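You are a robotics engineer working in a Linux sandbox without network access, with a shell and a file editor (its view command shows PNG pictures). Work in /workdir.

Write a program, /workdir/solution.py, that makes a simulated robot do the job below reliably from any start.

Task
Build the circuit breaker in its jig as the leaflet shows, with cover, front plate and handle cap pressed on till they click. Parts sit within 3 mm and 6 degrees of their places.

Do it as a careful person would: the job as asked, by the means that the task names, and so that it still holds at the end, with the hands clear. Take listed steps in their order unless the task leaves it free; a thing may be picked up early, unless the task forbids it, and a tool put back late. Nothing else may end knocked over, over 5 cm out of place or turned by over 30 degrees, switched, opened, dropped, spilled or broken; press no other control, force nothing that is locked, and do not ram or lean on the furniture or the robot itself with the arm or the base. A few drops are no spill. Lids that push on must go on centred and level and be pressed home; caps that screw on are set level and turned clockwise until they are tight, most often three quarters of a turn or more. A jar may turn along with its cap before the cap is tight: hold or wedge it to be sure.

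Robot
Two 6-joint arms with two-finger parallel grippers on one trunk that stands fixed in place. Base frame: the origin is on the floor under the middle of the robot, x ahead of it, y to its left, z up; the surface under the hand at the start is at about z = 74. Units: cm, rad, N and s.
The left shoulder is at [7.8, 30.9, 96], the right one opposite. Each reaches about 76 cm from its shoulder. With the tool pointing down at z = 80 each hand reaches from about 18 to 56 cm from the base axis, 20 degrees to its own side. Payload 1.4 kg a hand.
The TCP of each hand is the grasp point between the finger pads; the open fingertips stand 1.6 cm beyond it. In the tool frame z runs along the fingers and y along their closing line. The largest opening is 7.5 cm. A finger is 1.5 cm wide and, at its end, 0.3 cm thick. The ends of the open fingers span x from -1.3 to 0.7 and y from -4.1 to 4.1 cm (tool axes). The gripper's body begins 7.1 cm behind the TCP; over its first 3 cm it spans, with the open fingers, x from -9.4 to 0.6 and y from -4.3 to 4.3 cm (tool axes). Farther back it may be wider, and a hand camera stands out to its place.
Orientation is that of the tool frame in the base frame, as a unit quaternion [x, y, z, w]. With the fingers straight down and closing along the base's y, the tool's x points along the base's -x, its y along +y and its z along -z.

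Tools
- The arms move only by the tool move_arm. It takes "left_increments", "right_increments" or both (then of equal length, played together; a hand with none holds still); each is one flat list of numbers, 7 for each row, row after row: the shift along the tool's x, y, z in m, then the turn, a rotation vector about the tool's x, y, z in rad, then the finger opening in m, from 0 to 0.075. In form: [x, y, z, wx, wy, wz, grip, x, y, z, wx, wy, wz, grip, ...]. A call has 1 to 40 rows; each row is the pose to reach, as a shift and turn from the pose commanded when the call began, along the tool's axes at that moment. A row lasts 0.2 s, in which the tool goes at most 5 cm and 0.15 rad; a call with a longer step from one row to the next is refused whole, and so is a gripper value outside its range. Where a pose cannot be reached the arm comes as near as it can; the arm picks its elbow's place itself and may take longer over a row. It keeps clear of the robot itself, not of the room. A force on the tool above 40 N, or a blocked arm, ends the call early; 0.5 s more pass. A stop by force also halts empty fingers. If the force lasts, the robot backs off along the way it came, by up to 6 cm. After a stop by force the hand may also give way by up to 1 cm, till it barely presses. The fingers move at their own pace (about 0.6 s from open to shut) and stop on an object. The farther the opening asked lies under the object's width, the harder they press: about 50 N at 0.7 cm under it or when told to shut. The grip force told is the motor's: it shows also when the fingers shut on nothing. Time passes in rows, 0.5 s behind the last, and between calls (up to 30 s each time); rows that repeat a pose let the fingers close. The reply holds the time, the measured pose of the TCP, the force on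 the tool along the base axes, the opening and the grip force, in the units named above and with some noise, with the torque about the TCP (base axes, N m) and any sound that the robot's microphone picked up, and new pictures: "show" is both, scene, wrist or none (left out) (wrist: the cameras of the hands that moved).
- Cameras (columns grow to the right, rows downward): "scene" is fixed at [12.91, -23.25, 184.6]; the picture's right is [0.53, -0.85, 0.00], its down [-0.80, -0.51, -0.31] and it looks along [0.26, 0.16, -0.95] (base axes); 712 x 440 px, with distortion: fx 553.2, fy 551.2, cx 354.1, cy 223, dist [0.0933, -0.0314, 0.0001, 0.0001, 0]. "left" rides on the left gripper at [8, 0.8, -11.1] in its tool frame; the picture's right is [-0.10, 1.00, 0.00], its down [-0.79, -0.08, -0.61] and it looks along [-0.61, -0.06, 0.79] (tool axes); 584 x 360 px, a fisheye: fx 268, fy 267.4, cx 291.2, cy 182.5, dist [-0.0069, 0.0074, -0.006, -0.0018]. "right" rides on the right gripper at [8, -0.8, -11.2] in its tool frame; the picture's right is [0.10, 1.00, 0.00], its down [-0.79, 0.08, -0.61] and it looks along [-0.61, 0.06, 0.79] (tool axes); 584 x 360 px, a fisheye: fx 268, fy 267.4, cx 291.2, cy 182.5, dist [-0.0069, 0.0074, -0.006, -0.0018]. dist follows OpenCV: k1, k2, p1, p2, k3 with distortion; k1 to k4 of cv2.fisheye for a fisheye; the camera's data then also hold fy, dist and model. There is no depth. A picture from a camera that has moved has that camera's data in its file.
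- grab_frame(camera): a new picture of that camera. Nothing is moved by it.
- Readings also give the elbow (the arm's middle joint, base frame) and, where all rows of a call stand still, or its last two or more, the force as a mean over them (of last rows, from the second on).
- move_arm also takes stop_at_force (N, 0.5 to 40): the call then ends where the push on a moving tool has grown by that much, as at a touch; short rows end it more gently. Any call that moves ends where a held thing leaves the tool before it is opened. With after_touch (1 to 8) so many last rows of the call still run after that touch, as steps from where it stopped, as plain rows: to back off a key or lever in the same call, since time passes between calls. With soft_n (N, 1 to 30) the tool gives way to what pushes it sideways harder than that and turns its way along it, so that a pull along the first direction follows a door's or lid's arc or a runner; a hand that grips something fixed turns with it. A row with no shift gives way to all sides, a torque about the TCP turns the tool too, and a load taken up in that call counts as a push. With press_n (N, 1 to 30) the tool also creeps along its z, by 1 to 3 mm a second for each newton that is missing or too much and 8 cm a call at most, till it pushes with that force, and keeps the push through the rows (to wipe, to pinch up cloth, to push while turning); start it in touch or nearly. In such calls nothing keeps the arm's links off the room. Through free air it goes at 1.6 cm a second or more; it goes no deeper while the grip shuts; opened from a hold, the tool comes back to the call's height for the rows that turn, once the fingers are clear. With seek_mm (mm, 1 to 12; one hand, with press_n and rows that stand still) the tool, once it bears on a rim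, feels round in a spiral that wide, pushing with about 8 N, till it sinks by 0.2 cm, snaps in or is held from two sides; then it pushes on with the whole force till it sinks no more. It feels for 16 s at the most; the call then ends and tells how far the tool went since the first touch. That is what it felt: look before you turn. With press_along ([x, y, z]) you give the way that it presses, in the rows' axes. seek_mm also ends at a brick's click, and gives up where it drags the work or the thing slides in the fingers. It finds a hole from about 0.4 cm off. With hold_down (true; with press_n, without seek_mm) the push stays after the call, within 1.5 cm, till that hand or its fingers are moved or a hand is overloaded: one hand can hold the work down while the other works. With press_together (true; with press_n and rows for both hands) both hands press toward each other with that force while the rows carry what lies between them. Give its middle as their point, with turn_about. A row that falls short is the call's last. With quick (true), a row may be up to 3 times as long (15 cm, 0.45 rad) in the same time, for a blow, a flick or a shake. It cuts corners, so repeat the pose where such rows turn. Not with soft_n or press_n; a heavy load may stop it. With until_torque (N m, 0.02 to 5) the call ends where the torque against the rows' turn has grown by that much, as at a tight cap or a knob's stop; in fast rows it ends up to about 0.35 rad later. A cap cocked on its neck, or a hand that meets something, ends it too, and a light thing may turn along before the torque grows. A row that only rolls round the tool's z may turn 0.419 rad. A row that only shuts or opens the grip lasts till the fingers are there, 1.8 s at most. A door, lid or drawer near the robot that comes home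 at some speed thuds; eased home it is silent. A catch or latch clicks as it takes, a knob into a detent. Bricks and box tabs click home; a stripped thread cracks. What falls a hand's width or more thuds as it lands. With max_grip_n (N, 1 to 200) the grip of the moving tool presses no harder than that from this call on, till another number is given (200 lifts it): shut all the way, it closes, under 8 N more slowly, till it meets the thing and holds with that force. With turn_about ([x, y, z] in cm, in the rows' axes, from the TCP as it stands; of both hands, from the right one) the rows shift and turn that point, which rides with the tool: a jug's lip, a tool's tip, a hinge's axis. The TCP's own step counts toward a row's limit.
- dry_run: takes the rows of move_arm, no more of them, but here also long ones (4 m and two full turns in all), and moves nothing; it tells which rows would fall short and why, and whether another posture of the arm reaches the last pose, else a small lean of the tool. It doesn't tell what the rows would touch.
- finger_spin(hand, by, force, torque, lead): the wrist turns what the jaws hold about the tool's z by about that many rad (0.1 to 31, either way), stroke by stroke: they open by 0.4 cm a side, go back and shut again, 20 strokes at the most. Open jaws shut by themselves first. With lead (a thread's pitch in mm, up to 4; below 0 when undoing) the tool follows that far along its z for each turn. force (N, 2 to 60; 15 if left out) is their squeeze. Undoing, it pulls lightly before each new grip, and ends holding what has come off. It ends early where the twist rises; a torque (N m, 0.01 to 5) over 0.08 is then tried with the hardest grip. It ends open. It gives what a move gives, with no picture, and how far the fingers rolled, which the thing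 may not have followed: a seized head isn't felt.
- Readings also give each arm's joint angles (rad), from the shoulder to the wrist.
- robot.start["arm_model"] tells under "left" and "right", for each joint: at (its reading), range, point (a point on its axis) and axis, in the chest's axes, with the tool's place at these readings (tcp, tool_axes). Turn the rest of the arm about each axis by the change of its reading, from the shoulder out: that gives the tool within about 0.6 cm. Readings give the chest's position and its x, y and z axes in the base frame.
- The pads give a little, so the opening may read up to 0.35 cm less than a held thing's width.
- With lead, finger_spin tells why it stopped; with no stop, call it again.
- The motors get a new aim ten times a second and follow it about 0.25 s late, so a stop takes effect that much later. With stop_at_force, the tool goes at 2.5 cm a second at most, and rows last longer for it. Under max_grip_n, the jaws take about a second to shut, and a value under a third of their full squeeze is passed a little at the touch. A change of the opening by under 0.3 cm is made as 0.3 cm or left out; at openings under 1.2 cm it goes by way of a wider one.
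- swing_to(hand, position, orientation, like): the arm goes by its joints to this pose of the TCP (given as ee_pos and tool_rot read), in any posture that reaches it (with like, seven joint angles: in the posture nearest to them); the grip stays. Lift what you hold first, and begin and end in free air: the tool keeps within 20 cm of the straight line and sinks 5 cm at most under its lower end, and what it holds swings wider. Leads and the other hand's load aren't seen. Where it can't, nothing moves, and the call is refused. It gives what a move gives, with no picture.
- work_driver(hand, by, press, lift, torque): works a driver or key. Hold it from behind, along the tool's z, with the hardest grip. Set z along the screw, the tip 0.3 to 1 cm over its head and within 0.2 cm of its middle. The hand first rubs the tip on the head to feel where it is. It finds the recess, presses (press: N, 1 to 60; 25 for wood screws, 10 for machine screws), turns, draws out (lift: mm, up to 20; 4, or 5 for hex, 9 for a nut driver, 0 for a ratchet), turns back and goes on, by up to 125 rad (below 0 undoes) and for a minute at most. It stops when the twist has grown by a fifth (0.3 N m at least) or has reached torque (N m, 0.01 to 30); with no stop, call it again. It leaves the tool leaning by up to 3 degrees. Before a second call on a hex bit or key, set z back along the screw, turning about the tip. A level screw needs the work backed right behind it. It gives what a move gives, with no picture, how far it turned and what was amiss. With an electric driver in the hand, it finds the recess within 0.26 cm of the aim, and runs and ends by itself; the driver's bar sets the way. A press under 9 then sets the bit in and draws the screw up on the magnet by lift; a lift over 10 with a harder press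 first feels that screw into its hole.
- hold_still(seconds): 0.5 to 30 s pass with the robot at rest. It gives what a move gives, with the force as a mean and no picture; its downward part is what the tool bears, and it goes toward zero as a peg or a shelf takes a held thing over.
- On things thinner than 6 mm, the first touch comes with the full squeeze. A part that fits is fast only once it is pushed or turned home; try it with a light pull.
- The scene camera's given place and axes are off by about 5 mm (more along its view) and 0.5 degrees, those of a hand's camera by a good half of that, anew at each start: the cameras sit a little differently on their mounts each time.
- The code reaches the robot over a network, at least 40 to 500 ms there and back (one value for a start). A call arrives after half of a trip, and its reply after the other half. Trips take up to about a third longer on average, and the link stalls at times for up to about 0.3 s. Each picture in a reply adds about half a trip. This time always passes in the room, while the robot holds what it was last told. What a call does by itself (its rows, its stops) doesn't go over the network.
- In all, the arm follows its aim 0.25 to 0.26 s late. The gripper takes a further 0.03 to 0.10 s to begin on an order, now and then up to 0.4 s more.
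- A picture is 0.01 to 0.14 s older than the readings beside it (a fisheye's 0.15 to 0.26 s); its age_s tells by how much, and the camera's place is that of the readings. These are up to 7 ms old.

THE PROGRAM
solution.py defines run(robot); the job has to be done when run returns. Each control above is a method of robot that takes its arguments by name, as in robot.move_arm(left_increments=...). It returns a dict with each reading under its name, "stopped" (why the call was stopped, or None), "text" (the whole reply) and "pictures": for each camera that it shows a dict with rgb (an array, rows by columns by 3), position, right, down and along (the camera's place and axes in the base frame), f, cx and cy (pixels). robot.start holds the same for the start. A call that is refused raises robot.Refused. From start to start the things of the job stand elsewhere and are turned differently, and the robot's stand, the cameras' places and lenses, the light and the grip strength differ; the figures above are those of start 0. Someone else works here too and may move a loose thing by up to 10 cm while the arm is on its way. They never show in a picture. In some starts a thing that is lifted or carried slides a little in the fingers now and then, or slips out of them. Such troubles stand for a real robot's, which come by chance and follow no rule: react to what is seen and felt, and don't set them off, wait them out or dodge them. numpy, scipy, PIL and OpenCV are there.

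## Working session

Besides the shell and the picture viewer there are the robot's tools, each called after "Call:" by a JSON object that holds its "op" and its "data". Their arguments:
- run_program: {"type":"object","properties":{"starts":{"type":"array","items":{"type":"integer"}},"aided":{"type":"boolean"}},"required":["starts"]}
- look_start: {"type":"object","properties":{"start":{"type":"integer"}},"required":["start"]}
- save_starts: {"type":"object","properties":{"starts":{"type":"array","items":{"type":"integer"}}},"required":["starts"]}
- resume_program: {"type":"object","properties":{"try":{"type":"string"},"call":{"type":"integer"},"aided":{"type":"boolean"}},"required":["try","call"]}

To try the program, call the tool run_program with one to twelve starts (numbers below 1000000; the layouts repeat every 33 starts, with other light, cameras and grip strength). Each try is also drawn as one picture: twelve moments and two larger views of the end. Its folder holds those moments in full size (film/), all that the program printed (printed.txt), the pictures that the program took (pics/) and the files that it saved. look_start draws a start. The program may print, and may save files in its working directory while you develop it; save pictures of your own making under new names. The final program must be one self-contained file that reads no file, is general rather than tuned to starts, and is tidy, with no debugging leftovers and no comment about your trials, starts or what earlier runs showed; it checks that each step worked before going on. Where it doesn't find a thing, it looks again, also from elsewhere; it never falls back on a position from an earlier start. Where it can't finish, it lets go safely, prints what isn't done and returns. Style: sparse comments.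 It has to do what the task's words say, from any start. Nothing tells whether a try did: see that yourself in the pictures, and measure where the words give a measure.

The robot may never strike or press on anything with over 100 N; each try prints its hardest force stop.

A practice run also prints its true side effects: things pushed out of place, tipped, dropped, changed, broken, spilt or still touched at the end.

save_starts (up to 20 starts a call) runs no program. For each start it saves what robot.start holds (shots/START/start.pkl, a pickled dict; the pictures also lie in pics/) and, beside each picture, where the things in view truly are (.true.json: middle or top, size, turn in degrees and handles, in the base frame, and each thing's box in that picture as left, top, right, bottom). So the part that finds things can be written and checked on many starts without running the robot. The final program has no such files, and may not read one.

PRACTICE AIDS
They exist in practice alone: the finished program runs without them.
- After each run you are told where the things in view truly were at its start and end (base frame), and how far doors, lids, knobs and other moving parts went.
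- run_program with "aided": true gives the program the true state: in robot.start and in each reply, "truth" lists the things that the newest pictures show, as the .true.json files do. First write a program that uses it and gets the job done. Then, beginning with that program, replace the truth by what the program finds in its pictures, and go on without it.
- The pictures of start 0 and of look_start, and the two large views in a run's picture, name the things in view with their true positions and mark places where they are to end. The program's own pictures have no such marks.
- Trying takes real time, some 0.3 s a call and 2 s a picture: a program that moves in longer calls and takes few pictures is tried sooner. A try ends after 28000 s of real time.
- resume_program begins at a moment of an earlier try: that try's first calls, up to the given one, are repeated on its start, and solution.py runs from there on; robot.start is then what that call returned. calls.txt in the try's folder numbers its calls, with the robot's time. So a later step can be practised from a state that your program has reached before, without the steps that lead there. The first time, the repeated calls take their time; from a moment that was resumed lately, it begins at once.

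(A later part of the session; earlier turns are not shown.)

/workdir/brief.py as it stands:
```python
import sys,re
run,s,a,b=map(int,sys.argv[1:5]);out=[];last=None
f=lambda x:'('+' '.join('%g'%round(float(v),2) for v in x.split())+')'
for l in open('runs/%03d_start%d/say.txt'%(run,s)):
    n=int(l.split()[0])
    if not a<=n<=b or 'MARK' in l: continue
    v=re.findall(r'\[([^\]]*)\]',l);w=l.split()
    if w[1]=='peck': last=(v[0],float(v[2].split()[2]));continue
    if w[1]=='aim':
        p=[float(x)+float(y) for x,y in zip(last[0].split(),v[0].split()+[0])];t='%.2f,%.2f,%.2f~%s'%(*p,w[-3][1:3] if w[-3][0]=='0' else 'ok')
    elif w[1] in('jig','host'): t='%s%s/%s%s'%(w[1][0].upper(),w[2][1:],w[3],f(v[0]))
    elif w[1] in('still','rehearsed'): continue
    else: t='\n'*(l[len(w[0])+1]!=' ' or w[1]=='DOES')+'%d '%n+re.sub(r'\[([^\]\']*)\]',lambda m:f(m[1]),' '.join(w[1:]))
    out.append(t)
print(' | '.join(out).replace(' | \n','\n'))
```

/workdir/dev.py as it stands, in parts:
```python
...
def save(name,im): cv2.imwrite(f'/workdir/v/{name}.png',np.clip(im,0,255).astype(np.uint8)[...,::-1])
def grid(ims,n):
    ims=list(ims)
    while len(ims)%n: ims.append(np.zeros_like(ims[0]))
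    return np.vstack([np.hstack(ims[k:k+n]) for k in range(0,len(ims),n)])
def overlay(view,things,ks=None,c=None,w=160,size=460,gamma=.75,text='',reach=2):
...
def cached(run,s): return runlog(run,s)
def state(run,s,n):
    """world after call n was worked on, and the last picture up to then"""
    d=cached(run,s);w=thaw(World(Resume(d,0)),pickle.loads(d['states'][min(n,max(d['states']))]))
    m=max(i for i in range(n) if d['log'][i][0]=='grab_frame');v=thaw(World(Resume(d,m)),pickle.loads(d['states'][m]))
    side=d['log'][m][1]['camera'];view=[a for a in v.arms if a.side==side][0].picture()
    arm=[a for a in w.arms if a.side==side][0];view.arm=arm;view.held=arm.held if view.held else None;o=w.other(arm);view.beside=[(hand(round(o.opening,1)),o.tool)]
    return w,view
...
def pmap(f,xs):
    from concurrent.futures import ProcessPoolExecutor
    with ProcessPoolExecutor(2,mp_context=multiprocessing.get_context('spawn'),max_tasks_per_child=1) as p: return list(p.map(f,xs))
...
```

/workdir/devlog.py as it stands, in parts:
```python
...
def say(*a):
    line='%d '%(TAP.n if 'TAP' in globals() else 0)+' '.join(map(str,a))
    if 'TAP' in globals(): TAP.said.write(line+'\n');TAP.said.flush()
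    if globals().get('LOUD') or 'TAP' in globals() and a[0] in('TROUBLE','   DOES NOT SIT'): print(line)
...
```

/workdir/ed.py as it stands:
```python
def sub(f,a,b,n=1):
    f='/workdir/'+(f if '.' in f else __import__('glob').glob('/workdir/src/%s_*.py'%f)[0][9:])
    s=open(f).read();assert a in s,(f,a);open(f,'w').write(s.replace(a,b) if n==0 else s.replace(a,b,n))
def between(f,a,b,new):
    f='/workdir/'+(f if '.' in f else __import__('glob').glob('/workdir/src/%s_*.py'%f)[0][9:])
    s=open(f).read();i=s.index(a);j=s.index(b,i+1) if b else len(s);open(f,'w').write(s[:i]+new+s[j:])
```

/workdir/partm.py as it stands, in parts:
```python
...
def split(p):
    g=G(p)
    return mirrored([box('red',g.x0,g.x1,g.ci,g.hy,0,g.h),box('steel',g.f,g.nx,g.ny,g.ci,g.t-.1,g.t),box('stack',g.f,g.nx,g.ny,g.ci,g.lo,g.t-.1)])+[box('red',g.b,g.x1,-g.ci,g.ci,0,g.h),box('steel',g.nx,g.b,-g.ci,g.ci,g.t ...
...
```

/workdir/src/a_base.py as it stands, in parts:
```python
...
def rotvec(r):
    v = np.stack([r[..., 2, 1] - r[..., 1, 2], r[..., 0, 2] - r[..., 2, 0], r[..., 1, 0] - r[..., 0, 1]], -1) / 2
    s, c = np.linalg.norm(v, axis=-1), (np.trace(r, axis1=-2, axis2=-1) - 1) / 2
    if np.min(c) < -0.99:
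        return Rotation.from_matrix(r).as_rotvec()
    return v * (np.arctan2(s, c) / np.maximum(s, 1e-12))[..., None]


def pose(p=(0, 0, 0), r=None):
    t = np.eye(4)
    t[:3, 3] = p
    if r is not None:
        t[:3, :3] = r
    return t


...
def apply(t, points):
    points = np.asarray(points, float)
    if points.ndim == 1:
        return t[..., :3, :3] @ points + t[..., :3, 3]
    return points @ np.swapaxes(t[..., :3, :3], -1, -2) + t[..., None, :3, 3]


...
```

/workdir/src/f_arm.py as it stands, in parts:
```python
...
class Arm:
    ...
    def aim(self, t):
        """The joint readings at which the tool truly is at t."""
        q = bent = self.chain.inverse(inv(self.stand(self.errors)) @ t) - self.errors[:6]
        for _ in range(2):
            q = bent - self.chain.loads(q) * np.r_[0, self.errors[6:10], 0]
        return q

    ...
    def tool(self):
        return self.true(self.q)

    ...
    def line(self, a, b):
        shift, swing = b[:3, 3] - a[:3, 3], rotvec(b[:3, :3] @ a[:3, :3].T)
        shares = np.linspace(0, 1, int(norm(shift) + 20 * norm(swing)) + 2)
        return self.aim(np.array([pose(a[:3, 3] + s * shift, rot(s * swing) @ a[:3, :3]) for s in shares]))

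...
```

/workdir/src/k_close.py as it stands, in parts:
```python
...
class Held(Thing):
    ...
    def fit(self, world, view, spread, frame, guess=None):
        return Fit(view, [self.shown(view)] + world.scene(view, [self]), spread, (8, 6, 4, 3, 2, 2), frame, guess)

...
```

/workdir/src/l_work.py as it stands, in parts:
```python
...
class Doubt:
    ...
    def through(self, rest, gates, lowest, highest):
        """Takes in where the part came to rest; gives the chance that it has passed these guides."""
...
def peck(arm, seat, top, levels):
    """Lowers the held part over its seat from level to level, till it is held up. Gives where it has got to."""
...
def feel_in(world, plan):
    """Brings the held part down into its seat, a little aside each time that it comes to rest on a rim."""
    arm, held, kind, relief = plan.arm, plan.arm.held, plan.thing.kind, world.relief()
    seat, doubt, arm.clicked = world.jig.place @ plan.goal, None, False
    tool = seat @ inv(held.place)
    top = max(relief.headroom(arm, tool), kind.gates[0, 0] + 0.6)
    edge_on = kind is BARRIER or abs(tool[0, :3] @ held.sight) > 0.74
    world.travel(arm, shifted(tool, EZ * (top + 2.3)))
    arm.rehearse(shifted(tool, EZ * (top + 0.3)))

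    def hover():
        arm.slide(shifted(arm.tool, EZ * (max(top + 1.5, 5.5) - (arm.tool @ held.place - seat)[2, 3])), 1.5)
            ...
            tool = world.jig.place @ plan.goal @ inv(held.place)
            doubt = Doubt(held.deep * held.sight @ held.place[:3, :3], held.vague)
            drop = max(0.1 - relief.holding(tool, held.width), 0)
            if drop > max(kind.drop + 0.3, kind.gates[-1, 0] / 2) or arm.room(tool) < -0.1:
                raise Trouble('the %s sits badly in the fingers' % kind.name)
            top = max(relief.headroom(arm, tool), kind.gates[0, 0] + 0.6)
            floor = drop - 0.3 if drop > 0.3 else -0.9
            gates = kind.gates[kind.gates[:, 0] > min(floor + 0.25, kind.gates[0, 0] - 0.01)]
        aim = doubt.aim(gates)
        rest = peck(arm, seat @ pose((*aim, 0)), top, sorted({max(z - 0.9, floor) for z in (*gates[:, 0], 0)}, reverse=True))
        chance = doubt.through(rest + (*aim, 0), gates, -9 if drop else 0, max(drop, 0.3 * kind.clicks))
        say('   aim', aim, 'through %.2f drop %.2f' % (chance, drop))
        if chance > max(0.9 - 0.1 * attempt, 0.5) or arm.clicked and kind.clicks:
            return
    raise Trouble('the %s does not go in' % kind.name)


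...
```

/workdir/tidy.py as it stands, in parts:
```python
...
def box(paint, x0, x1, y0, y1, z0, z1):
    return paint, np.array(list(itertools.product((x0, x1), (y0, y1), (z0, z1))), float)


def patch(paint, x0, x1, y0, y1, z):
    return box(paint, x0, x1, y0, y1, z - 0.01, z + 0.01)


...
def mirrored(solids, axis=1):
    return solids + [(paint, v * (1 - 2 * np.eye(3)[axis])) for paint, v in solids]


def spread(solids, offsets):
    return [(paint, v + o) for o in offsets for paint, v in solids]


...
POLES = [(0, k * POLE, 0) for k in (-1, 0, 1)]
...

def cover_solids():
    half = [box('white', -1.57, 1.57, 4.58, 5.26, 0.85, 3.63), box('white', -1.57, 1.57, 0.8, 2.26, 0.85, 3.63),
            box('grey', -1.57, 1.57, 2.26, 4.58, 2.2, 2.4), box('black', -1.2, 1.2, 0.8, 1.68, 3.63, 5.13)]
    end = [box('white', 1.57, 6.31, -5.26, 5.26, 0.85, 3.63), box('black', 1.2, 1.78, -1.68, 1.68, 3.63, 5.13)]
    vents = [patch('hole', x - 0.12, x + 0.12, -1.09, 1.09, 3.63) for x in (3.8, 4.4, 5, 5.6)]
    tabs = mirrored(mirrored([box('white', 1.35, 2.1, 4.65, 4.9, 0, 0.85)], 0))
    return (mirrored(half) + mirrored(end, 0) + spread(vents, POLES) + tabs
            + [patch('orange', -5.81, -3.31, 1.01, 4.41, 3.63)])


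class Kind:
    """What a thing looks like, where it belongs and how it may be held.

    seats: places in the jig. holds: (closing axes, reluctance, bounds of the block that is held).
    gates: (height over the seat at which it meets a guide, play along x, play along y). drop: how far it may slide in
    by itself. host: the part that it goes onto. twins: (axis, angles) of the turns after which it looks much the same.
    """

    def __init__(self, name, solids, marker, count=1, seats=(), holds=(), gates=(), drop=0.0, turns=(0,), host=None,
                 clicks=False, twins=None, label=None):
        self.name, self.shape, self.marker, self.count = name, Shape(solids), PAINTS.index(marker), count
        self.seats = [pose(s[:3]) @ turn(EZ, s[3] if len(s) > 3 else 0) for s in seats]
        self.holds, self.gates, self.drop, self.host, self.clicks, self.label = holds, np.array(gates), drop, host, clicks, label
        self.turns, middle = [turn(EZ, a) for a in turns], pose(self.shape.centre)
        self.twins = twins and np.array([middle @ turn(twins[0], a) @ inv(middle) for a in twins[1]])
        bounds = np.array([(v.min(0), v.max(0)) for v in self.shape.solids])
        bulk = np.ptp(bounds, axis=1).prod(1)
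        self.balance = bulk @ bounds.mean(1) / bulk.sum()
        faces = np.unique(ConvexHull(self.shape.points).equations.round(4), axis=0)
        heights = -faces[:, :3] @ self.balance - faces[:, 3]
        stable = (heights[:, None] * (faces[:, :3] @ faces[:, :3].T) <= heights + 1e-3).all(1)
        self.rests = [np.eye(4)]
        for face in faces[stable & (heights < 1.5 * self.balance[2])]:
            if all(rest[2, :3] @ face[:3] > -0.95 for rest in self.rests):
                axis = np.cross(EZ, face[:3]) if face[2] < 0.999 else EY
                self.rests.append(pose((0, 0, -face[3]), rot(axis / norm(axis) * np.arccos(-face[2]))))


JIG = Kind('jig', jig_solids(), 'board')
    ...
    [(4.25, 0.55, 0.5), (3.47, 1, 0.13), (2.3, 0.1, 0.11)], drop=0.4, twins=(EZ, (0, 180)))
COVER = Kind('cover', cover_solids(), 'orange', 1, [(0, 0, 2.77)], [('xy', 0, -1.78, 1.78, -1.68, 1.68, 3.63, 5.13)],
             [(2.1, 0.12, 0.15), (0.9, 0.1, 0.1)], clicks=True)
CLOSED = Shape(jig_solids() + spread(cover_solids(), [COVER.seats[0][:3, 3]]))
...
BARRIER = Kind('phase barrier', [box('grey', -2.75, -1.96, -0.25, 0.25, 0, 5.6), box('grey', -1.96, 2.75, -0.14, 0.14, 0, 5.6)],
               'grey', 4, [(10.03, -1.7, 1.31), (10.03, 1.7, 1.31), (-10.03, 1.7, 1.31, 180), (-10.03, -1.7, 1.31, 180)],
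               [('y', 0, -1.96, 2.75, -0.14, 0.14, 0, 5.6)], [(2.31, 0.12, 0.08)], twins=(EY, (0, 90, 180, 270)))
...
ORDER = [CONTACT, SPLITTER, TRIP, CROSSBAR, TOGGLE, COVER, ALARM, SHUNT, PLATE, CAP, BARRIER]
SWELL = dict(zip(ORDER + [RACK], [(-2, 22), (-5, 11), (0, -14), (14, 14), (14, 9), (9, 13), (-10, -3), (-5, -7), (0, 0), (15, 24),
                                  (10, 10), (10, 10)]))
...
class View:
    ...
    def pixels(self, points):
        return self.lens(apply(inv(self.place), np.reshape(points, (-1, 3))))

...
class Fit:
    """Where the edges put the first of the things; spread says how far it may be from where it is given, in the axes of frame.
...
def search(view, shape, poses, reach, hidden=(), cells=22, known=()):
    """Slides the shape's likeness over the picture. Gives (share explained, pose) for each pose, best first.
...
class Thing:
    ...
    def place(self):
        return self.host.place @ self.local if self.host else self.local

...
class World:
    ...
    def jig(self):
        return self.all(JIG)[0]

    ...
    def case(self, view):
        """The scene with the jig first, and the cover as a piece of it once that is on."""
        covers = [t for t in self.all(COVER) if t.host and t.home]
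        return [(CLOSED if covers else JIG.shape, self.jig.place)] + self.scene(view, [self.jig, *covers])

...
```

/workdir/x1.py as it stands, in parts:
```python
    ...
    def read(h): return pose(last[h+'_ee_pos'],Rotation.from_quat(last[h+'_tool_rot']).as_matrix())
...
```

```bash
cd /workdir && awk '$1>=652 && $1<=740' runs/028_start120/say.txt | grep "peck\|aim" | cut -c1-110 | sed 's/  */ /g' | awk '{printf "%s%s", $0, (/aim/?"\n":" | ")}' | sed 's/False//g;s/through.*//' | head -24 | cut -c1-200
```

```text
660 peck [ 0.19 -0.13 1.96] [-0.35 -0.29 0.02] 1.41 [ 2.9 -2.9 3.9]  | 660 aim [-0. -0.] 
664 peck [ 0.16 -0.18 1.9 ] [-0.37 -0.55 0.02] 1.41 [ 1.9 -1. 1.8]  | 665 peck [ 0.45 -0.18 1.83] [-0.34 -1.54 0.24] 0.26 [ 2.2 -2.7 6.1]  | 665 aim [-0. -0.] 
668 peck [ 0.05 -0.13 1.88] [-0.45 -0.2 -0.16] 1.41 [0.1 1.1 0.8]  | 669 peck [ 0.15 -0.14 1.81] [-0.43 -0.57 0.08] 0.48 [-1.7 0.7 3.5]  | 669 aim [-0. -0.] 
672 peck [ 0.05 -0.09 1.99] [-0.54 -0.47 0.04] 1.41 [ 0.7 -1. 0.4]  | 672 aim [-0. -0.] 
676 peck [ 0.06 -0.15 2.03] [-0.54 -0.34 -0.03] 1.41 [-1.4 1.5 1.4]  | 676 aim [0.08 0.04] 
679 peck [ 0.08 -0.06 2.16] [-0.39 -0.44 -0.1 ] 1.41 [ 1.1 -0.6 1.5]  | 679 aim [0.12 0.04] 
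682 peck [ 0.1 -0.13 2.09] [-0.54 -0.34 -0.03] 1.41 [-0.4 0.5 1.2]  | 682 aim [-0. 0.04] 
686 peck [ 0.01 -0.1 2.1 ] [-0.68 -0.33 -0.11] 1.41 [0.9 0.1 1.6]  | 686 aim [-0. 0.04] 
689 peck [ 0.09 -0.07 2.12] [-0.57 -0.58 -0.08] 1.41 [ 0.5 -0.8 1.3]  | 689 aim [-0. 0.08] 
692 peck [ 0.07 -0.08 2.13] [-0.58 -0.38 -0.07] 1.41 [ 1.9 -0.2 2.9]  | 692 aim [-0.04 0.08] 
696 peck [ 0.08 -0.1 2.12] [-0.75 -0.74 -0.06] 1.41 [-3. 4. 2.3]  | 696 aim [-0.04 0.08] 
699 peck [ 0.09 -0.04 2.1 ] [-0.68 -0.74 0.09] 1.41 [-4.5 4.8 0.9]  | 699 aim [-0.08 0.08] 
702 peck [-0.02 -0.11 1.95] [-0.35 -0.36 -0.14] 1.41 [ 0.2 -0.4 0.9]  | 702 aim [ 0.48 -0.12] 
706 peck [ 0.06 -0.08 2.1 ] [-0.56 -0.42 -0.01] 1.41 [0.8 0.2 1.4]  | 706 aim [-0.04 0.12] 
709 peck [ 0.04 -0.12 1.97] [-0.56 -0.51 -0.01] 1.41 [1.8 0. 1.6]  | 709 aim [ 0.48 -0.12] 
712 peck [ 0.07 -0.09 2.11] [-0.48 -0.68 -0.23] 1.41 [0.2 0.5 1.9]  | 712 aim [-0.04 0.12] 
716 peck [-0.1 0.02 2.09] [-0.38 -0.26 -0.17] 1.41 [-1.1 2. 2.2]  | 716 aim [ 0.48 -0.12] 
719 peck [ 0.1 -0.14 1.89] [-0.64 -0.66 -0.16] 1.41 [-2.7 2.1 1.6]  | 720 peck [ 0.2 -0.19 1.18] [-0.68 -0.77 -0.06] 0.48 [1.1 0.7 0.7]  | 720 aim [ 0.48 -0.12] 
723 peck [ 0.03 -0.14 1.95] [-0.57 -0.52 -0.01] 1.41 [ 1.7 -0.7 -0.4]  | 723 aim [ 0.48 -0.12] 
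727 peck [ 0.04 -0.06 2.02] [-0.68 -0.33 -0.08] 1.41 [0.1 0.4 1.6]  | 727 aim [ 0.48 -0.12] 
730 peck [ 0.12 -0.1 2.13] [-0.74 -0.81 -0.24] 1.41 [0. 1.1 2.6]  | 730 aim [-0.04 0.12] 
733 peck [ 0.04 -0.11 2.12] [-0.63 -0.8 -0.2 ] 1.41 [ 1.3 -1.2 2.9]  | 733 aim [0.28 0.04] 
737 peck [ 0.05 -0.09 2.14] [-0.41 -0.48 -0.11] 1.41 [ 0.1 -0.5 1.8]  | 737 aim [-0.04 0.12] 
740 peck [ 0. -0. 2.1] [-0.68 -0.46 -0.09] 1.41 [-0.9 1.5 2.4]  | 740 aim [0.28 0.04] 
```

```bash
cd /workdir && ./py <<'E'
import dev;dev.LOUD=False
d=cached(28,120)
ims=[]
for n in (657,659,675,695,705,726):
    w,v=state(28,120,n)
    a=[a for a in w.arms if a.held][0]
    sh=[(BARRIER.shape,a.tool@a.held.place),(JIG.shape,w.jig.place)]
    c=v.pixels(apply(w.jig.place,np.array([(8.5,1.7,5)])))[0]
    ims.append(overlay(v,sh,[0],c,170,460,text='%d %s'%(n,v.arm.side)))
save('a',grid(ims,3))
E
```

```text
(no output)
```

View /workdir/v/a.png

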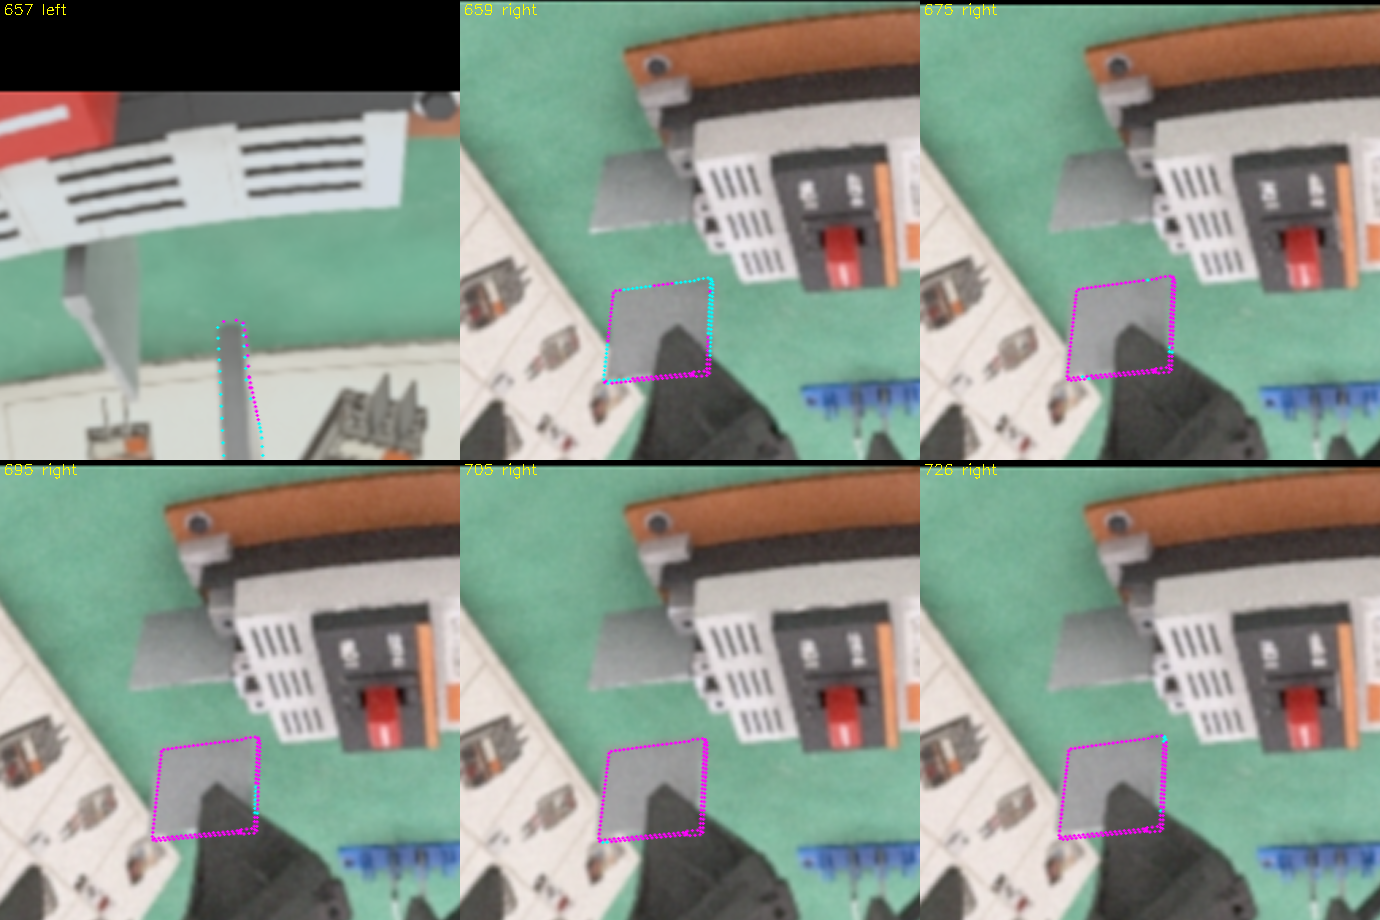

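```bash
cd /workdir && python3 - <<'E'
import re,glob,numpy as np
np.set_printoptions(precision=2,suppress=True)
gain=[];tot=0
for f in sorted(glob.glob('runs/02[5-8]_*/say.txt')):
    seq=[];kind=None;first=None
    def flush():
        global seq
        if len(seq)>=5:
            a=np.array(seq);print(f[5:-8].replace('_start',':'),kind,len(seq),'mean',a.mean(0),'sd',a.std(0),end=' || ')
        if len(seq)>=3:
            lag=np.zeros(2)
            for k,m in enumerate(seq):
                if k: gain.append((m**2).tolist()+((m-lag)**2).tolist())
                lag+=0.3*(np.clip(m,-.2,.2)-lag)
        seq=[]
    for l in open(f):
        w=l.split()
        if w[1]=='peck': last=np.array(re.findall(r'\[([^\]]*)\]',l)[0].split(),float)
        elif w[1]=='aim': seq.append(last[:2])
        elif l[len(w[0])+1]!=' ' and w[1] not in('MARK',): flush();kind=w[1][:4]
    flush()
print();print(np.sqrt(np.mean(gain,0)),np.sqrt(np.median(gain,0)),len(gain))
E
```

```text
025:101 cove 12 mean [-0.06  0.  ] sd [0.07 0.04] || 025:101 hand 6 mean [-0.01 -0.05] sd [0.1  0.04] || 025:102 cove 6 mean [-0.05 -0.  ] sd [0.02 0.03] || 025:102 phas 5 mean [0.03 0.01] sd [0.09 0.02] || 025:103 fixe 5 mean [-0.03  0.06] sd [0.03 0.03] || 025:103 phas 24 mean [ 0.04 -0.06] sd [0.08 0.05] || 025:103 phas 5 mean [ 0.08 -0.09] sd [0.05 0.02] || 025:105 fixe 6 mean [0.16 0.1 ] sd [0.1 0.1] || 025:107 spli 5 mean [ 0.03 -0.  ] sd [0.05 0.03] || 025:107 phas 5 mean [ 0.06 -0.04] sd [0.07 0.04] || 025:107 phas 6 mean [ 0.09 -0.1 ] sd [0.05 0.03] || 025:108 cove 24 mean [0.05 0.01] sd [0.07 0.03] || 025:110 fixe 10 mean [-0.02  0.01] sd [0.14 0.17] || 025:111 cove 7 mean [0.01 0.06] sd [0.02 0.05] || 026:1 fixe 9 mean [0.01 0.06] sd [0.06 0.04] || 026:19 phas 22 mean [ 0.09 -0.13] sd [0.09 0.07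] || 026:22 fixe 5 mean [-0.06 -0.02] sd [0.04 0.07] || 026:22 spli 14 mean [-0.   -0.03] sd [0.18 0.07] || 026:26 hand 5 mean [-0.01 -0.03] sd [0.08 0.06] || 026:3 fixe 8 mean [-0.   -0.01] sd [0.08 0.03] || 026:3 cove 24 mean [-0.04  0.03] sd [0.06 0.05] || 026:3 hand 7 mean [ 0.04 -0.  ] sd [0.05 0.04] || 026:3 phas 11 mean [-0.01 -0.01] sd [0.07 0.03] || 026:30 trip 5 mean [ 0.01 -0.01] sd [0.07 0.1 ] || 026:30 cove 22 mean [-0.04 -0.  ] sd [0.06 0.04] || 026:30 phas 24 mean [-0.58 -0.17] sd [1.89 0.61] || 026:30 phas 24 mean [-0.   -0.05] sd [0.07 0.06] || 026:30 phas 21 mean [-0.01 -0.02] sd [0.07 0.05] || 026:4 cove 24 mean [0.   0.12] sd [0.13 0.16] || 026:4 cove 24 mean [0.15 0.45] sd [0.64 0.53] || 026:5 phas 5 mean [-0.03  0.08] sd [0.04 0.04] || 026:5 phas 23 mean [-0.02  0.01] sd [0.07 0.03] || 026:7 hand 24 mean [-41.88  16.97] sd [0.09 0.27] || 026:7 hand 24 mean [ 42.25 -18.56] sd [0.09 0.28] || 026:7 hand 24 mean [ 42.26 -17.56] sd [0.12 0.39] || 028:114 phas 8 mean [-0.01  0.08] sd [0.09 0.06] || 028:115 fixe 5 mean [-0.01 -0.01] sd [0.02 0.03] || 028:115 cove 5 mean [-0.05  0.06] sd [0.07 0.04] || 028:115 phas 13 mean [-0.03  0.13] sd [0.09 0.11] || 028:117 fixe 5 mean [0.18 0.05] sd [0.12 0.04] || 028:118 cove 9 mean [0.   0.04] sd [0.04 0.04] || 028:119 cove 24 mean [0.06 0.03] sd [0.11 0.06] || 028:119 phas 7 mean [ 0.02 -0.  ] sd [0.04 0.07] || 028:120 phas 8 mean [0.03 0.04] sd [0.12 0.06] || 028:120 phas 24 mean [ 0.08 -0.1 ] sd [0.1  0.05] || 028:121 cont 8 mean [-0.01 -0.06] sd [0.02 0.08] || 028:121 cove 24 mean [0.03 0.  ] sd [0.06 0.05] || 028:122 cove 6 mean [-0.03  0.01] sd [0.02 0.02] || 028:123 cove 24 mean [ 0.07 -0.  ] sd [0.07 0.05] || 028:131 fixe 6 mean [0.13 0.08] sd [0.12 0.11] || 028:131 fixe 15 mean [ 0.1  -0.04] sd [0.05 0.02]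 || 028:131 fixe 5 mean [0.01 0.  ] sd [0.02 0.03] || 028:131 fron 5 mean [0.02 0.1 ] sd [0.01 0.09] || 028:131 phas 24 mean [0.08 0.04] sd [0.12 0.07] || 028:131 phas 5 mean [0.32 0.13] sd [0.15 0.13] || 
[12.66  5.32 12.61  5.26] [0.07 0.06 0.06 0.05] 765
```

```bash
cd /workdir && cat > t51.py <<'E'
from dev import *
import dev;dev.LOUD=False
def one(a):
    run,s=a;out=[];L=open('runs/%03d_start%d/say.txt'%a).read().split('\n');on=False;cur=None
    for l in L:
        w_=l.split()
        if len(w_)<2: continue
        if l[len(w_[0])+1]!=' ' and w_[1]!='MARK':
            on=w_[1]=='cover' and '2.77' in l
            if on: cur=dict(pics=[],z=[],rot=[],desc=w_[-1]);out.append(cur)
        elif on and w_[1]=='jig' and not cur.get('end'): cur['pics'].append(int(w_[0]))
        elif on and w_[1]=='end': cur['end']=1
        elif on and w_[1]=='peck': last=[np.array(x.split(),float) for x in re.findall(r'\[([^\]]*)\]',l)]
        elif on and w_[1]=='aim': cur['z'].append(last[0][2]);cur['rot'].append(last[1])
    res=[]
    for c in out:
        if not c['z']: continue
        R=[]
        for n in c['pics'][:4]:
            w,v=state(run,s,n);h=v.arm.held
            if not h: continue
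            f=h.fit(w,v,(0.3,0.3,0.3,0.04,0.04,0.04),v.tool)
            j=Fit(v,w.case(v),(0.3,0.3,0.2,0.01,0.01,0.04),(6,4,3,2,2,2),pose(w.jig.middle))
            j0=Fit(v,w.case(v),(0.3,0.3,0.2,0.004,0.004,0.008),(6,4,3,2,2,2),pose(w.jig.middle))
            R.append(np.degrees(np.r_[rotvec(f.place[:3,:3]@(v.tool@h.local)[:3,:3].T),rotvec(j.place[:3,:3]@j0.place[:3,:3].T)[2],rotvec(j0.place[:3,:3]@w.jig.place[:3,:3].T)]))
        res.append('%d:%d %s n=%d z=%s held rot %s jig yaw+ %.1f jig0 %s peck rot %s'%(run,s,c['desc'],len(c['z']),np.unique(np.round(c['z'],1))[:7],np.mean(R,0)[:3].round(1),np.mean(R,0)[3],np.mean(R,0)[4:].round(1),np.mean(c['rot'],0).round(1)))
    return res
if __name__=='__main__':
    for r in sum(pmap(one,[(28,s) for s in(113,114,115,116,118,119,120,121,122,123,131)]+[(26,s) for s in (3,30,1,19,22,26)]),[]): print(r)
E
OMP_NUM_THREADS=1 OPENBLAS_NUM_THREADS=1 timeout 570 python3 t51.py 2>&1 | sed 's/  */ /g' | cut -c1-220
```

```text
28:113 Ry0/0=1.2 n=2 z=[-0. 0.9] held rot [0.1 0.1 0. ] jig yaw+ 0.0 jig0 [0.4 0.1 0.1] peck rot [ 0.1 -0.4 -0.1]
28:114 Rx0/0=1.2 n=2 z=[-0. 0.9] held rot [-0.1 0. 0. ] jig yaw+ 0.0 jig0 [-0.2 -0. -0. ] peck rot [0.3 0.2 0.2]
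28:115 Rx0/0=1.2 n=5 z=[-0. 0.9] held rot [-0. -0.1 -0. ] jig yaw+ 0.0 jig0 [-0.5 0. -0.1] peck rot [ 0.4 0.1 -0. ]
28:116 Rx10/10=1.7 n=1 z=[-0.] held rot [ 0. -0. 0.] jig yaw+ 0.0 jig0 [-0.1 0.1 -0.1] peck rot [ 0.3 0. -0. ]
28:118 Rx0/0=1.2 n=9 z=[-0.1 0.8 0.9 1.3 2. ] held rot [-0. -0.1 0. ] jig yaw+ 0.0 jig0 [-0.4 -0. -0. ] peck rot [0.4 0.2 0. ]
28:119 Ry10/10=1.7 n=24 z=[0.9 1.1 1.8 2. 2.1 2.2] held rot [-0.1 0.4 -0. ] jig yaw+ -0.2 jig0 [-0.2 0.1 0. ] peck rot [ 0.2 -0.5 -0. ]
28:119 Rx10/10=1.7 n=1 z=[-0.] held rot [-0. 0. 0.] jig yaw+ 0.0 jig0 [ 0.1 0. -0. ] peck rot [0.4 0.2 0. ]
28:120 Rx0/0=1.2 n=1 z=[-0.2] held rot [0. 0. 0.] jig yaw+ 0.0 jig0 [-0. 0.1 -0. ] peck rot [0.5 0.1 0.1]
28:121 Rx10/10=2.0 n=24 z=[0.6 0.7 0.8 0.9 1.1 1.2 1.7] held rot [0.1 0.1 0. ] jig yaw+ 0.0 jig0 [ 0. 0.1 -0. ] peck rot [-0.2 -0. 0.1]
28:121 Rx0/0=2.4 n=1 z=[-0.] held rot [ 0.1 -0.2 0. ] jig yaw+ -0.0 jig0 [ 0.1 -0. -0.1] peck rot [0. 0. 0.]
28:122 Ry0/0=1.2 n=6 z=[0.8 0.9] held rot [-0.2 0.2 -0. ] jig yaw+ -0.0 jig0 [0.2 0.1 0. ] peck rot [ 0.2 -0. 0. ]
28:123 Ry10/10=1.7 n=24 z=[0. 0.8 0.9 2. ] held rot [-0.1 0.3 0. ] jig yaw+ 0.0 jig0 [0.2 0. 0. ] peck rot [-0.1 -0.4 -0.1]
28:131 Ry30/30=4.8 n=3 z=[0.2 1. 1.2] held rot [-0. 0. 0.] jig yaw+ -0.1 jig0 [0. 0.1 0.1] peck rot [-0. 0.6 0.2]
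26:3 Rx0/0=1.2 n=24 z=[0.9 1. 2. ] held rot [-0.1 -0.1 0. ] jig yaw+ 0.0 jig0 [0.5 0. 0.1] peck rot [-0.1 0.3 0.1]
26:3 Rx0/0=1.2 n=3 z=[-0.1 1.9] held rot [ 0. -0. 0.] jig yaw+ -0.0 jig0 [-0. 0. 0.1] peck rot [0.3 0.2 0. ]
26:30 Rx0/0=1.2 n=22 z=[-0.3 0.6 0.7 1.7 1.8 1.9] held rot [0.3 0.2 0. ] jig yaw+ -0.0 jig0 [ 0.3 -0. -0.1] peck rot [-0.1 0.2 0. ]
26:1 Ry0/5=1.2 n=1 z=[0.2] held rot [ 2.9 -0.1 0.6] jig yaw+ 0.0 jig0 [-0.1 0. 0.1] peck rot [ 0.5 -0.2 -0.2]
26:19 Rx0/0=1.2 n=4 z=[-0.1 0.8] held rot [-0. -0. -0.] jig yaw+ 0.1 jig0 [-0.3 0. 0. ] peck rot [0.2 0.1 0.1]
26:22 Rx10/10=2.6 n=3 z=[-0.1 0.9 2. ] held rot [0. 0.1 0. ] jig yaw+ -0.0 jig0 [-0.1 0.1 -0. ] peck rot [0. 0. 0.]
26:26 Ry0/0=1.2 n=1 z=[-0.1] held rot [-0. 0.1 0. ] jig yaw+ -0.0 jig0 [0.2 0.1 0.1] peck rot [-0.1 -0.2 -0. ]
```

```bash
cd /workdir && python3 - <<'E'
import re,glob,numpy as np,cv2
np.set_printoptions(precision=2,suppress=True)
S=[]
for f in sorted(glob.glob('runs/02[3-8]_*/say.txt')):
    on=False
    for l in open(f):
        w=l.split()
        if len(w)<2: continue
        if l[len(w[0])+1]!=' ' and w[1]!='MARK':
            on=w[1]=='cover' and '2.77' in l
            if on: cur=dict(f=f[5:-8],p=[],d=w[-1],end=None);S.append(cur)
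        elif on and w[1]=='peck': last=np.array(re.findall(r'\[([^\]]*)\]',l)[0].split(),float)
        elif on and w[1]=='aim': cur['p'].append(last+np.r_[np.array(re.findall(r'\[([^\]]*)\]',l)[0].split(),float),0])
        elif on and w[1]=='end': cur['end']=np.array(re.findall(r'\[([^\]]*)\]',l)[0].split(),float)
im=np.full((700,1400,3),255,np.uint8)
for k in (0,1):
    for g in np.arange(-0.3,0.31,0.1):
        cv2.line(im,(int(350+700*k+g*1000),0),(int(350+700*k+g*1000),700),(200,200,200) if abs(g)>.01 else (90,90,90));cv2.line(im,(700*k,int(350-g*1000)),(700*k+700,int(350-g*1000)),(200,200,200) if abs(g)>.01 else (90,90,90))
first=[]
for s in S:
    if not s['p']: continue
    first.append((s['d'][1],s['p'][0][2]<0.4,len(s['p'])))
    for j,p in enumerate(s['p']):
        col=(0,160,0) if p[2]<0.4 else (255,0,0) if p[2]<1.4 else (0,0,255)
        if j<3: cv2.circle(im,(int(350+p[0]*1000),int(350-p[1]*1000)),5,col,-1 if s['d'][1]=='x' else 1)
        if s['end'] is not None and p[2]>0.4 and s['p'][-1][2]<0.4:
            q=p-s['end'];cv2.circle(im,(int(1050+q[0]*1000),int(350-q[1]*1000)),5,col,-1 if s['d'][1]=='x' else 1)
cv2.imwrite('v/a.png',im)
for a in 'xy':
    F=[f for f in first if f[0]==a];print(a,len(F),np.mean([f[1] for f in F]),sorted(f[2] for f in F))
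    E=np.array([s['end'] for s in S if s['end'] is not None and s['d'][1]==a]);print(np.median(E,0),E.std(0))
E
```

```text
x 36 0.5277777777777778 [1, 1, 1, 1, 1, 1, 1, 1, 1, 1, 1, 1, 1, 1, 1, 1, 1, 1, 1, 2, 2, 2, 3, 3, 3, 3, 3, 4, 4, 5, 6, 9, 12, 22, 24, 24]
[ 0.03  0.07 -0.15] [0.06 0.09 0.09]
y 11 0.18181818181818182 [1, 1, 2, 3, 6, 7, 24, 24, 24, 24, 24]
[ 0.12  0.06 -0.15] [0.09 0.05 0.07]
```

View /workdir/v/a.png

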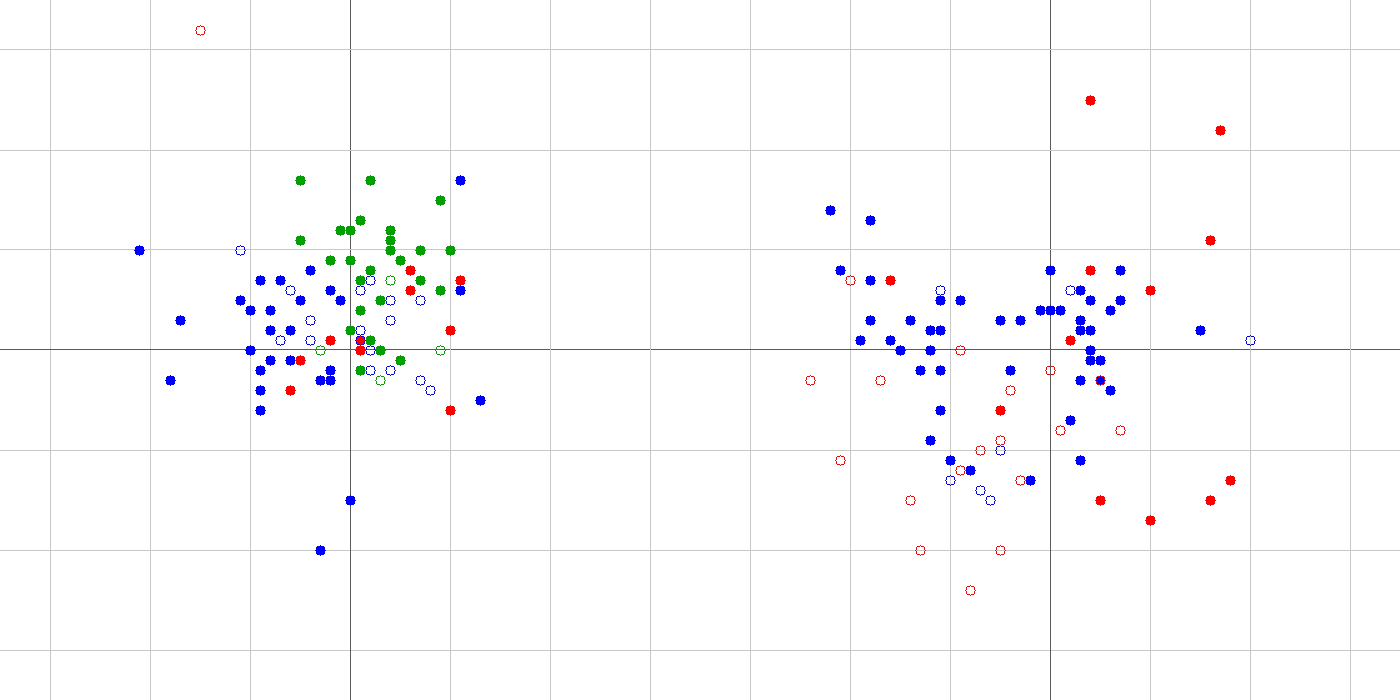

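```bash
cd /workdir && python3 - <<'E'
import re,glob,numpy as np,collections
np.set_printoptions(precision=2,suppress=True)
S=[]
for f in sorted(glob.glob('runs/02[3-8]_*/say.txt')):
    cur=None
    for l in open(f):
        w=l.split()
        if len(w)<2: continue
        if l[len(w[0])+1]!=' ' and w[1]!='MARK':
            m=re.match(r'\d+ ([a-z ]+) \[([^\]]*)\] \w+ \[',l);cur=None
            if m and 'then' not in l:
                d=re.search(r'([LR])([xyz])(\d+)/(\d+)',l)
                cur=dict(k=m[1][:9]+('' if 'barr' not in l and 'phase' not in l else 'F' if float(m[2].split()[0])>0 else 'N'),p=[],arm=d[1],ax=d[2],lean=int(d[4]),end=None);S.append(cur)
        elif cur and w[1]=='peck': last=np.array(re.findall(r'\[([^\]]*)\]',l)[0].split(),float)
        elif cur and w[1]=='aim': cur['p'].append(last+np.r_[np.array(re.findall(r'\[([^\]]*)\]',l)[0].split(),float),0])
        elif cur and w[1]=='end': cur['end']=np.array(re.findall(r'\[([^\]]*)\]',l)[0].split(),float)
G=collections.defaultdict(list)
for s in S:
    if s['p']: G[s['k'],s['arm'],s['ax']].append(s)
for k in sorted(G):
    g=G[k];E=np.array([s['p'][-1] for s in g if s['end'] is not None]);n=np.array([len(s['p']) for s in g])
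    if len(E)>=4: print(*k,len(g),'first %.2f mean %.1f long %d'%((n==1).mean(),n.mean(),(n>8).sum()),'last peck',np.median(E,0),np.median(abs(E-np.median(E,0)),0)*1.5)
E
```

```text
alarm swi R x 39 first 0.90 mean 1.2 long 0 last peck [0.   0.02 0.17] [0.04 0.05 0.17]
contact c L x 6 first 0.33 mean 1.8 long 0 last peck [ 0.06 -0.19 -0.17] [0.02 0.04 0.1 ]
contact c R x 33 first 0.67 mean 1.6 long 0 last peck [ 0.02  0.07 -0.15] [0.04 0.06 0.06]
cover R x 36 first 0.53 mean 4.2 long 5 last peck [ 0.03  0.09 -0.07] [0.04 0.04 0.05]
cover R y 11 first 0.18 mean 12.7 long 5 last peck [ 0.03 -0.03  0.15] [0.09 0.   0.27]
fixed con L x 8 first 0.62 mean 1.5 long 0 last peck [-0.06 -0.04  0.07] [0.02 0.06 0.18]
fixed con R x 114 first 0.55 mean 2.0 long 1 last peck [-0.07  0.02 -0.02] [0.04 0.09 0.1 ]
fixed con R y 19 first 0.05 mean 7.6 long 5 last peck [0.05 0.03 0.31] [0.08 0.04 0.2 ]
front pla R x 40 first 0.68 mean 1.4 long 0 last peck [0.03 0.02 0.01] [0.03 0.03 0.07]
handle ca R x 43 first 0.44 mean 6.3 long 9 last peck [-0.01  0.    0.18] [0.06 0.06 0.06]
phase barF L y 35 first 0.49 mean 4.9 long 5 last peck [-0.03 -0.04 -0.01] [0.06 0.03 0.15]
phase barF R y 52 first 0.67 mean 3.1 long 4 last peck [ 0.08 -0.02 -0.01] [0.06 0.03 0.11]
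phase barN L y 81 first 0.64 mean 4.1 long 10 last peck [ 0.    0.02 -0.08] [0.08 0.06 0.15]
phase barN R y 11 first 0.36 mean 3.7 long 1 last peck [ 0.01 -0.01  0.06] [0.07 0.05 0.2 ]
shunt rel R x 40 first 0.88 mean 1.1 long 0 last peck [0.   0.   0.14] [0.04 0.06 0.17]
splitter  L x 16 first 0.69 mean 1.4 long 0 last peck [-0.04 -0.07  0.11] [0.07 0.07 0.14]
splitter  L y 13 first 0.85 mean 2.1 long 1 last peck [ 0.02 -0.02  0.22] [0.08 0.05 0.29]
splitter  R x 76 first 0.92 mean 1.1 long 0 last peck [-0.05  0.01  0.04] [0.06 0.08 0.15]
splitter  R y 36 first 0.97 mean 1.1 long 0 last peck [ 0.02 -0.01  0.13] [0.06 0.04 0.17]
toggle me L y 11 first 0.64 mean 1.5 long 0 last peck [-0.01 -0.04  0.14] [0.08 0.05 0.2 ]
toggle me R x 7 first 1.00 mean 1.0 long 0 last peck [-0.01  0.07 -0.06] [0.04 0.12 0.04]
toggle me R y 21 first 0.76 mean 1.2 long 0 last peck [ 0.02  0.   -0.07] [0.03 0.04 0.08]
trip unit R x 44 first 0.89 mean 1.2 long 0 last peck [-0.06  0.04 -0.02] [0.04 0.09 0.06]
trip unit R y 91 first 0.96 mean 1.0 long 0 last peck [0.03 0.   0.48] [0.04 0.04 0.65]
```

```bash
cd /workdir && cat > e1.py <<'E'
from ed import *
between('c',"def cover_solids():","class Kind:",'''def cover_solids():
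    half = [box('white', -1.57, 1.57, 4.58, 5.26, 0.95, 3.73), box('white', -1.57, 1.57, 0.8, 2.26, 0.95, 3.73),
            box('grey', -1.57, 1.57, 2.26, 4.58, 2.3, 2.5), box('black', -1.2, 1.2, 0.8, 1.68, 3.73, 5.23)]
    end = [box('white', 1.57, 6.31, -5.26, 5.26, 0.95, 3.73), box('black', 1.2, 1.78, -1.68, 1.68, 3.73, 5.23)]
    vents = [patch('hole', x - 0.12, x + 0.12, -1.09, 1.09, 3.73) for x in (3.8, 4.4, 5, 5.6)]
    tabs = mirrored(mirrored([box('white', 1.35, 2.1, 4.65, 4.9, 0, 0.95)], 0))
    return (mirrored(half) + mirrored(end, 0) + spread(vents, POLES) + tabs
            + [patch('orange', -5.81, -3.31, 1.01, 4.41, 3.73)])


''')
sub('c',"""[(0, 0, 2.77)], [('xy', 0, -1.78, 1.78, -1.68, 1.68, 3.63, 5.13)],
             [(2.1, 0.12, 0.15), (0.9, 0.1, 0.1)], clicks=True)""","""[(0, 0, 2.67)],
             [(axis, reluctance, -1.78, 1.78, -1.68, 1.68, 3.73, 5.23) for axis, reluctance in (('x', 0), ('y', 1.5))],
             [(2.15, 0.12, 0.13), (0.97, 0.09, 0.09)], clicks=True)""")
sub('c',"(14, 9), (9, 13),","(14, 9), (5, 6),")
sub('l',"    seat, doubt, arm.clicked = world.jig.place @ plan.goal, None, False","    seat, doubt, lag, arm.clicked = world.jig.place @ plan.goal, None, np.zeros(3), False")
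sub('l',"""        aim = doubt.aim(gates)
        rest = peck(arm, seat @ pose((*aim, 0)), top, sorted({max(z - 0.9, floor) for z in (*gates[:, 0], 0)}, reverse=True))
        chance = doubt.through(rest + (*aim, 0), gates, -9 if drop else 0, max(drop, 0.3 * kind.clicks))
        say('   aim', aim, 'through %.2f drop %.2f' % (chance, drop))
""","""        aim = np.r_[doubt.aim(gates), 0] - lag
        miss = peck(arm, seat @ pose(aim), top, sorted({max(z - 0.9, floor) for z in (*gates[:, 0], 0)}, reverse=True))
        chance = doubt.through(aim + miss, gates, -9 if drop else 0, max(drop, 0.3 * kind.clicks))
        lag += 0.25 * (np.clip(miss, -0.15, 0.15) - lag) * (1, 1, 0)
        say('   aim', aim[:2], 'through %.2f drop %.2f' % (chance, drop))
""")
E
python3 e1.py; grep -n "COVER\|3\.63\|5\.13" src/[d-j]_*.py | cut -c1-160; python3 brief.py 28 122 505 680 | cut -c1-1200
```

```text
src/h_world.py:90:        covers = [t for t in self.all(COVER) if t.host and t.home]
J.78/991(0.09 -0.1 0.08) | H.33/10(-0.01 0.04 0) | 0.01,-0.10,0.15~.9 | 509 HEARD snap None | 509 pressed 20 (0.6 1 21.7) True | 510 end (-0.11 -0.01 0.15)
513 phase barrier (10.03 -1.7 1.31) phas (35 25) Ry40/40=3.7 | 516 sight 0.59+0.61 (0.22 -0.27 0.13) -0.6 | 516 solved (0 -0 -0) (0 -0.01 0) | 517 at (0.07 -0.02 -0.03) (0.1 -0.03 -0.17) (-0.2 0.3 1.5) | 518 grip 0.39 of 0.28 | J.96/271(-0.05 -0.02 0.04) | J.86/787(0.12 -0.1 0.03) | 524 side 0.77 (-0.27 0 -0.3) (0 11 0)
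524 TROUBLE the phase barrier sits badly in the fingers
524 phase barrier (10.03 -1.7 1.31) phas (35 25) Ry40/40=3.7 | J.95/120(-0.04 -0.05 0.08) | J.85/786(0.2 -0.12 0.03) | 531 side 0.79 (0 0 0.05) (0 0 0)
531 TROUBLE the phase barrier sits badly in the fingers | 536 down (0.4 -0.02 0.31) (-7.8 -0.2 14.3) | 550 astray phase barrier 1.49 (40.38 -27.84 74.28) (0.02 1 0.06) | 1.49 (40.38 -27.84 74.28) (0.02 -1 -0.06) | 1.47 (40.39 -27.91 74.24) (0.03 1 -0.01) | 1.47 (40.39 -27.91 74.24) (-0.03 -1 -0.01) | 1.46 (40.39 -27.91 74.24) (0.03 -1 0.01) | 0.50 (40.68 -28.37 76.58) (-0.25 0.78 0.58) | | 550 spine (-1 0 -1 -1.5)
550 phase barrier (10.03 -1.7 1.31) phas (38 25) Ry45/45=5.3 | 553 sight 0.86+0.69 (-0.03 -0.27 0.22) 0.0 | 553 solved (0.02 -0.01 -0.01) (0.02 0.05 0) | 554 at (0.06 -0.06 0.03) (0.31 0.23 -0.23) (0.3 0.9 1.6) | 555 grip 0.16 of 0.28 | J.00/229(-0.02 -0.04 0.06) | J.85/781(0.09 -0.04 0.03) | 561 side 0.73 (-0.05 0 0.3) (0 -0.5 0) | 0.08,-0.04,0.05~.9 | 564 end (0.06 -0.08 0.11) | J.85/705(0.07 -0.04 0.01) | 568 side sits 0.20 (0.05 0 -0.1) (0 2 0) | J.88/514(0.03 -0.07 -0.01) | 572 sits 0.54 78 | 572 off (0.05 0.03 -0.1) (-0.33 2.51 -0.03) misfit 1.5
572 phase barrier (10.03 1.7 1.31) phas (43 25) Ly35/35=3.1 | 576 sight 0.92+0.80 (0.05 -0.2 0.29) -0.4 | 576 solved (-0 -0 -0) (-0.02 0.07 0) | 577 at (0.07 -0.06 -0.16) (0.07 0.38 0.07) (0.3 0 1.4) | 578 grip 0.39 of 0.28 | J.86/349(-0.13 -0.01 0.19) | J.83/598(-0 0.14 -0) | 584 side 0.57 (-0.2 0 0.3) (0 0 0) | -0.03,-0.08,-0.08~.9 | 587 end (-0.16 -0.1 0.11) | J.83/583(0.01 0.13 0) | 591 side sits 0.46 (0.15 0 -0.3) (0 0 0)
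591 phase barrier (-10.03 1.7 1.31) phas (40 25) Ly0/0=0.6 | 595 sight 1.15+0.58 (0.14 0.03 0.31) 1.1 | 596 at (0.05 0.02 -0.03) (-0.08 -0 0.08) (-0.5 -0.2 1.3) | 597 grip 0.28 of 0.28 | J.78/640(0.14 -0.01 0.23) | 0.10,-0.02,1.92~.0 | J.79/603(0.08 -0.08 0.26) | J.78/659(0.08 -0.08 -0.13) | 606 side 0.64 (0 0 0.3) (0 0 0) | -0.06,0.17,-0.38~.8 | 609 end (0.05 0.13 -0.14) | J.75/578(0.1 -0.07 -0.1) | 613 side sits 0.14 (0.1 0 -0.1) (0 2 0) | J.70/927(0.14 -0.05 0.27) | 617 sits 0.57 114 | 617 off (0.02 0.09 -0.2) (0.89 0.97 -1.46) misfit 2.2
617 phase barrier (-10.03 -1.7 1.31) phas (40 -28) Rx4/90>(46 7)=7.3 then phas (40 -28) Ly90/20=0.0 | 621 at (0.04 -0 -0.24) (-0.17 -0.02 -0.09) (-1.3 -0.6 2.8) | 623 grip 5.52 of 5.50
626 TROUBLE the right hand does not get where it should | 632 looked; missing ()
632 phase barrier (-10.03 -1.7 1.31) phas (40 -28) Rx4/90>(46 7)=7.3 then phas (40 -28) Ly90/20=0.0
635 TROUBLE the right hand does not get where it should | 641 looked; missing () | 645 down (0.1 0.1 0.15) (-1.6 -1.9 2.8) | 659 astray phase barrier 1.42 (32.25 6.64 74.26) (-0.08 1 0.01) | 1.42 (32.25 6.64 74.26) (-0.08 -1 -0.01) | 1.42 (32.25 6.64 74.27) (0.08 -1 0.01) | 1.42 (32.25 6.64 74.27) (0.08 1 -0.01) | 1.33 (32.31 6.56 74.22) (-0.01 1 -0.06) | 1.32 (32.31 6.56 74.22) (-0.01 -1 0.06) | | 659 spine (-2 4.5 -0.5 -1)
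659 phase barrier (-10.03 -1.7 1.31) phas (32 7) Lx15/75>(30 -7)=6.2 then phas (32 7) Ry89/10=0.0 | 662 at (-0.09 0.05 -0.55) (0.18 -0.11 -0.14) (0.9 1.2 7.7) | 663 at (0.09 -0.08 -0.56) (-0.03 0.21 -0.16) (-0.8 2.4 9.4) | 664 at (-0.33 0.07 -0.46) (-0.02 -0.05 0.31) (0 0.5 11.4) | 665 at (-0.15 0.22 -0.47) (-0.16 0.04 -0.16) (-0.3 2.7 12.2) | 667 grip 5.52 of 5.50 | 673 at (0.08 -0.04 -0.11) (0.05 0.06 -0.07) (0.4 1 1) | 674 grip 0.21 of 0.28
```

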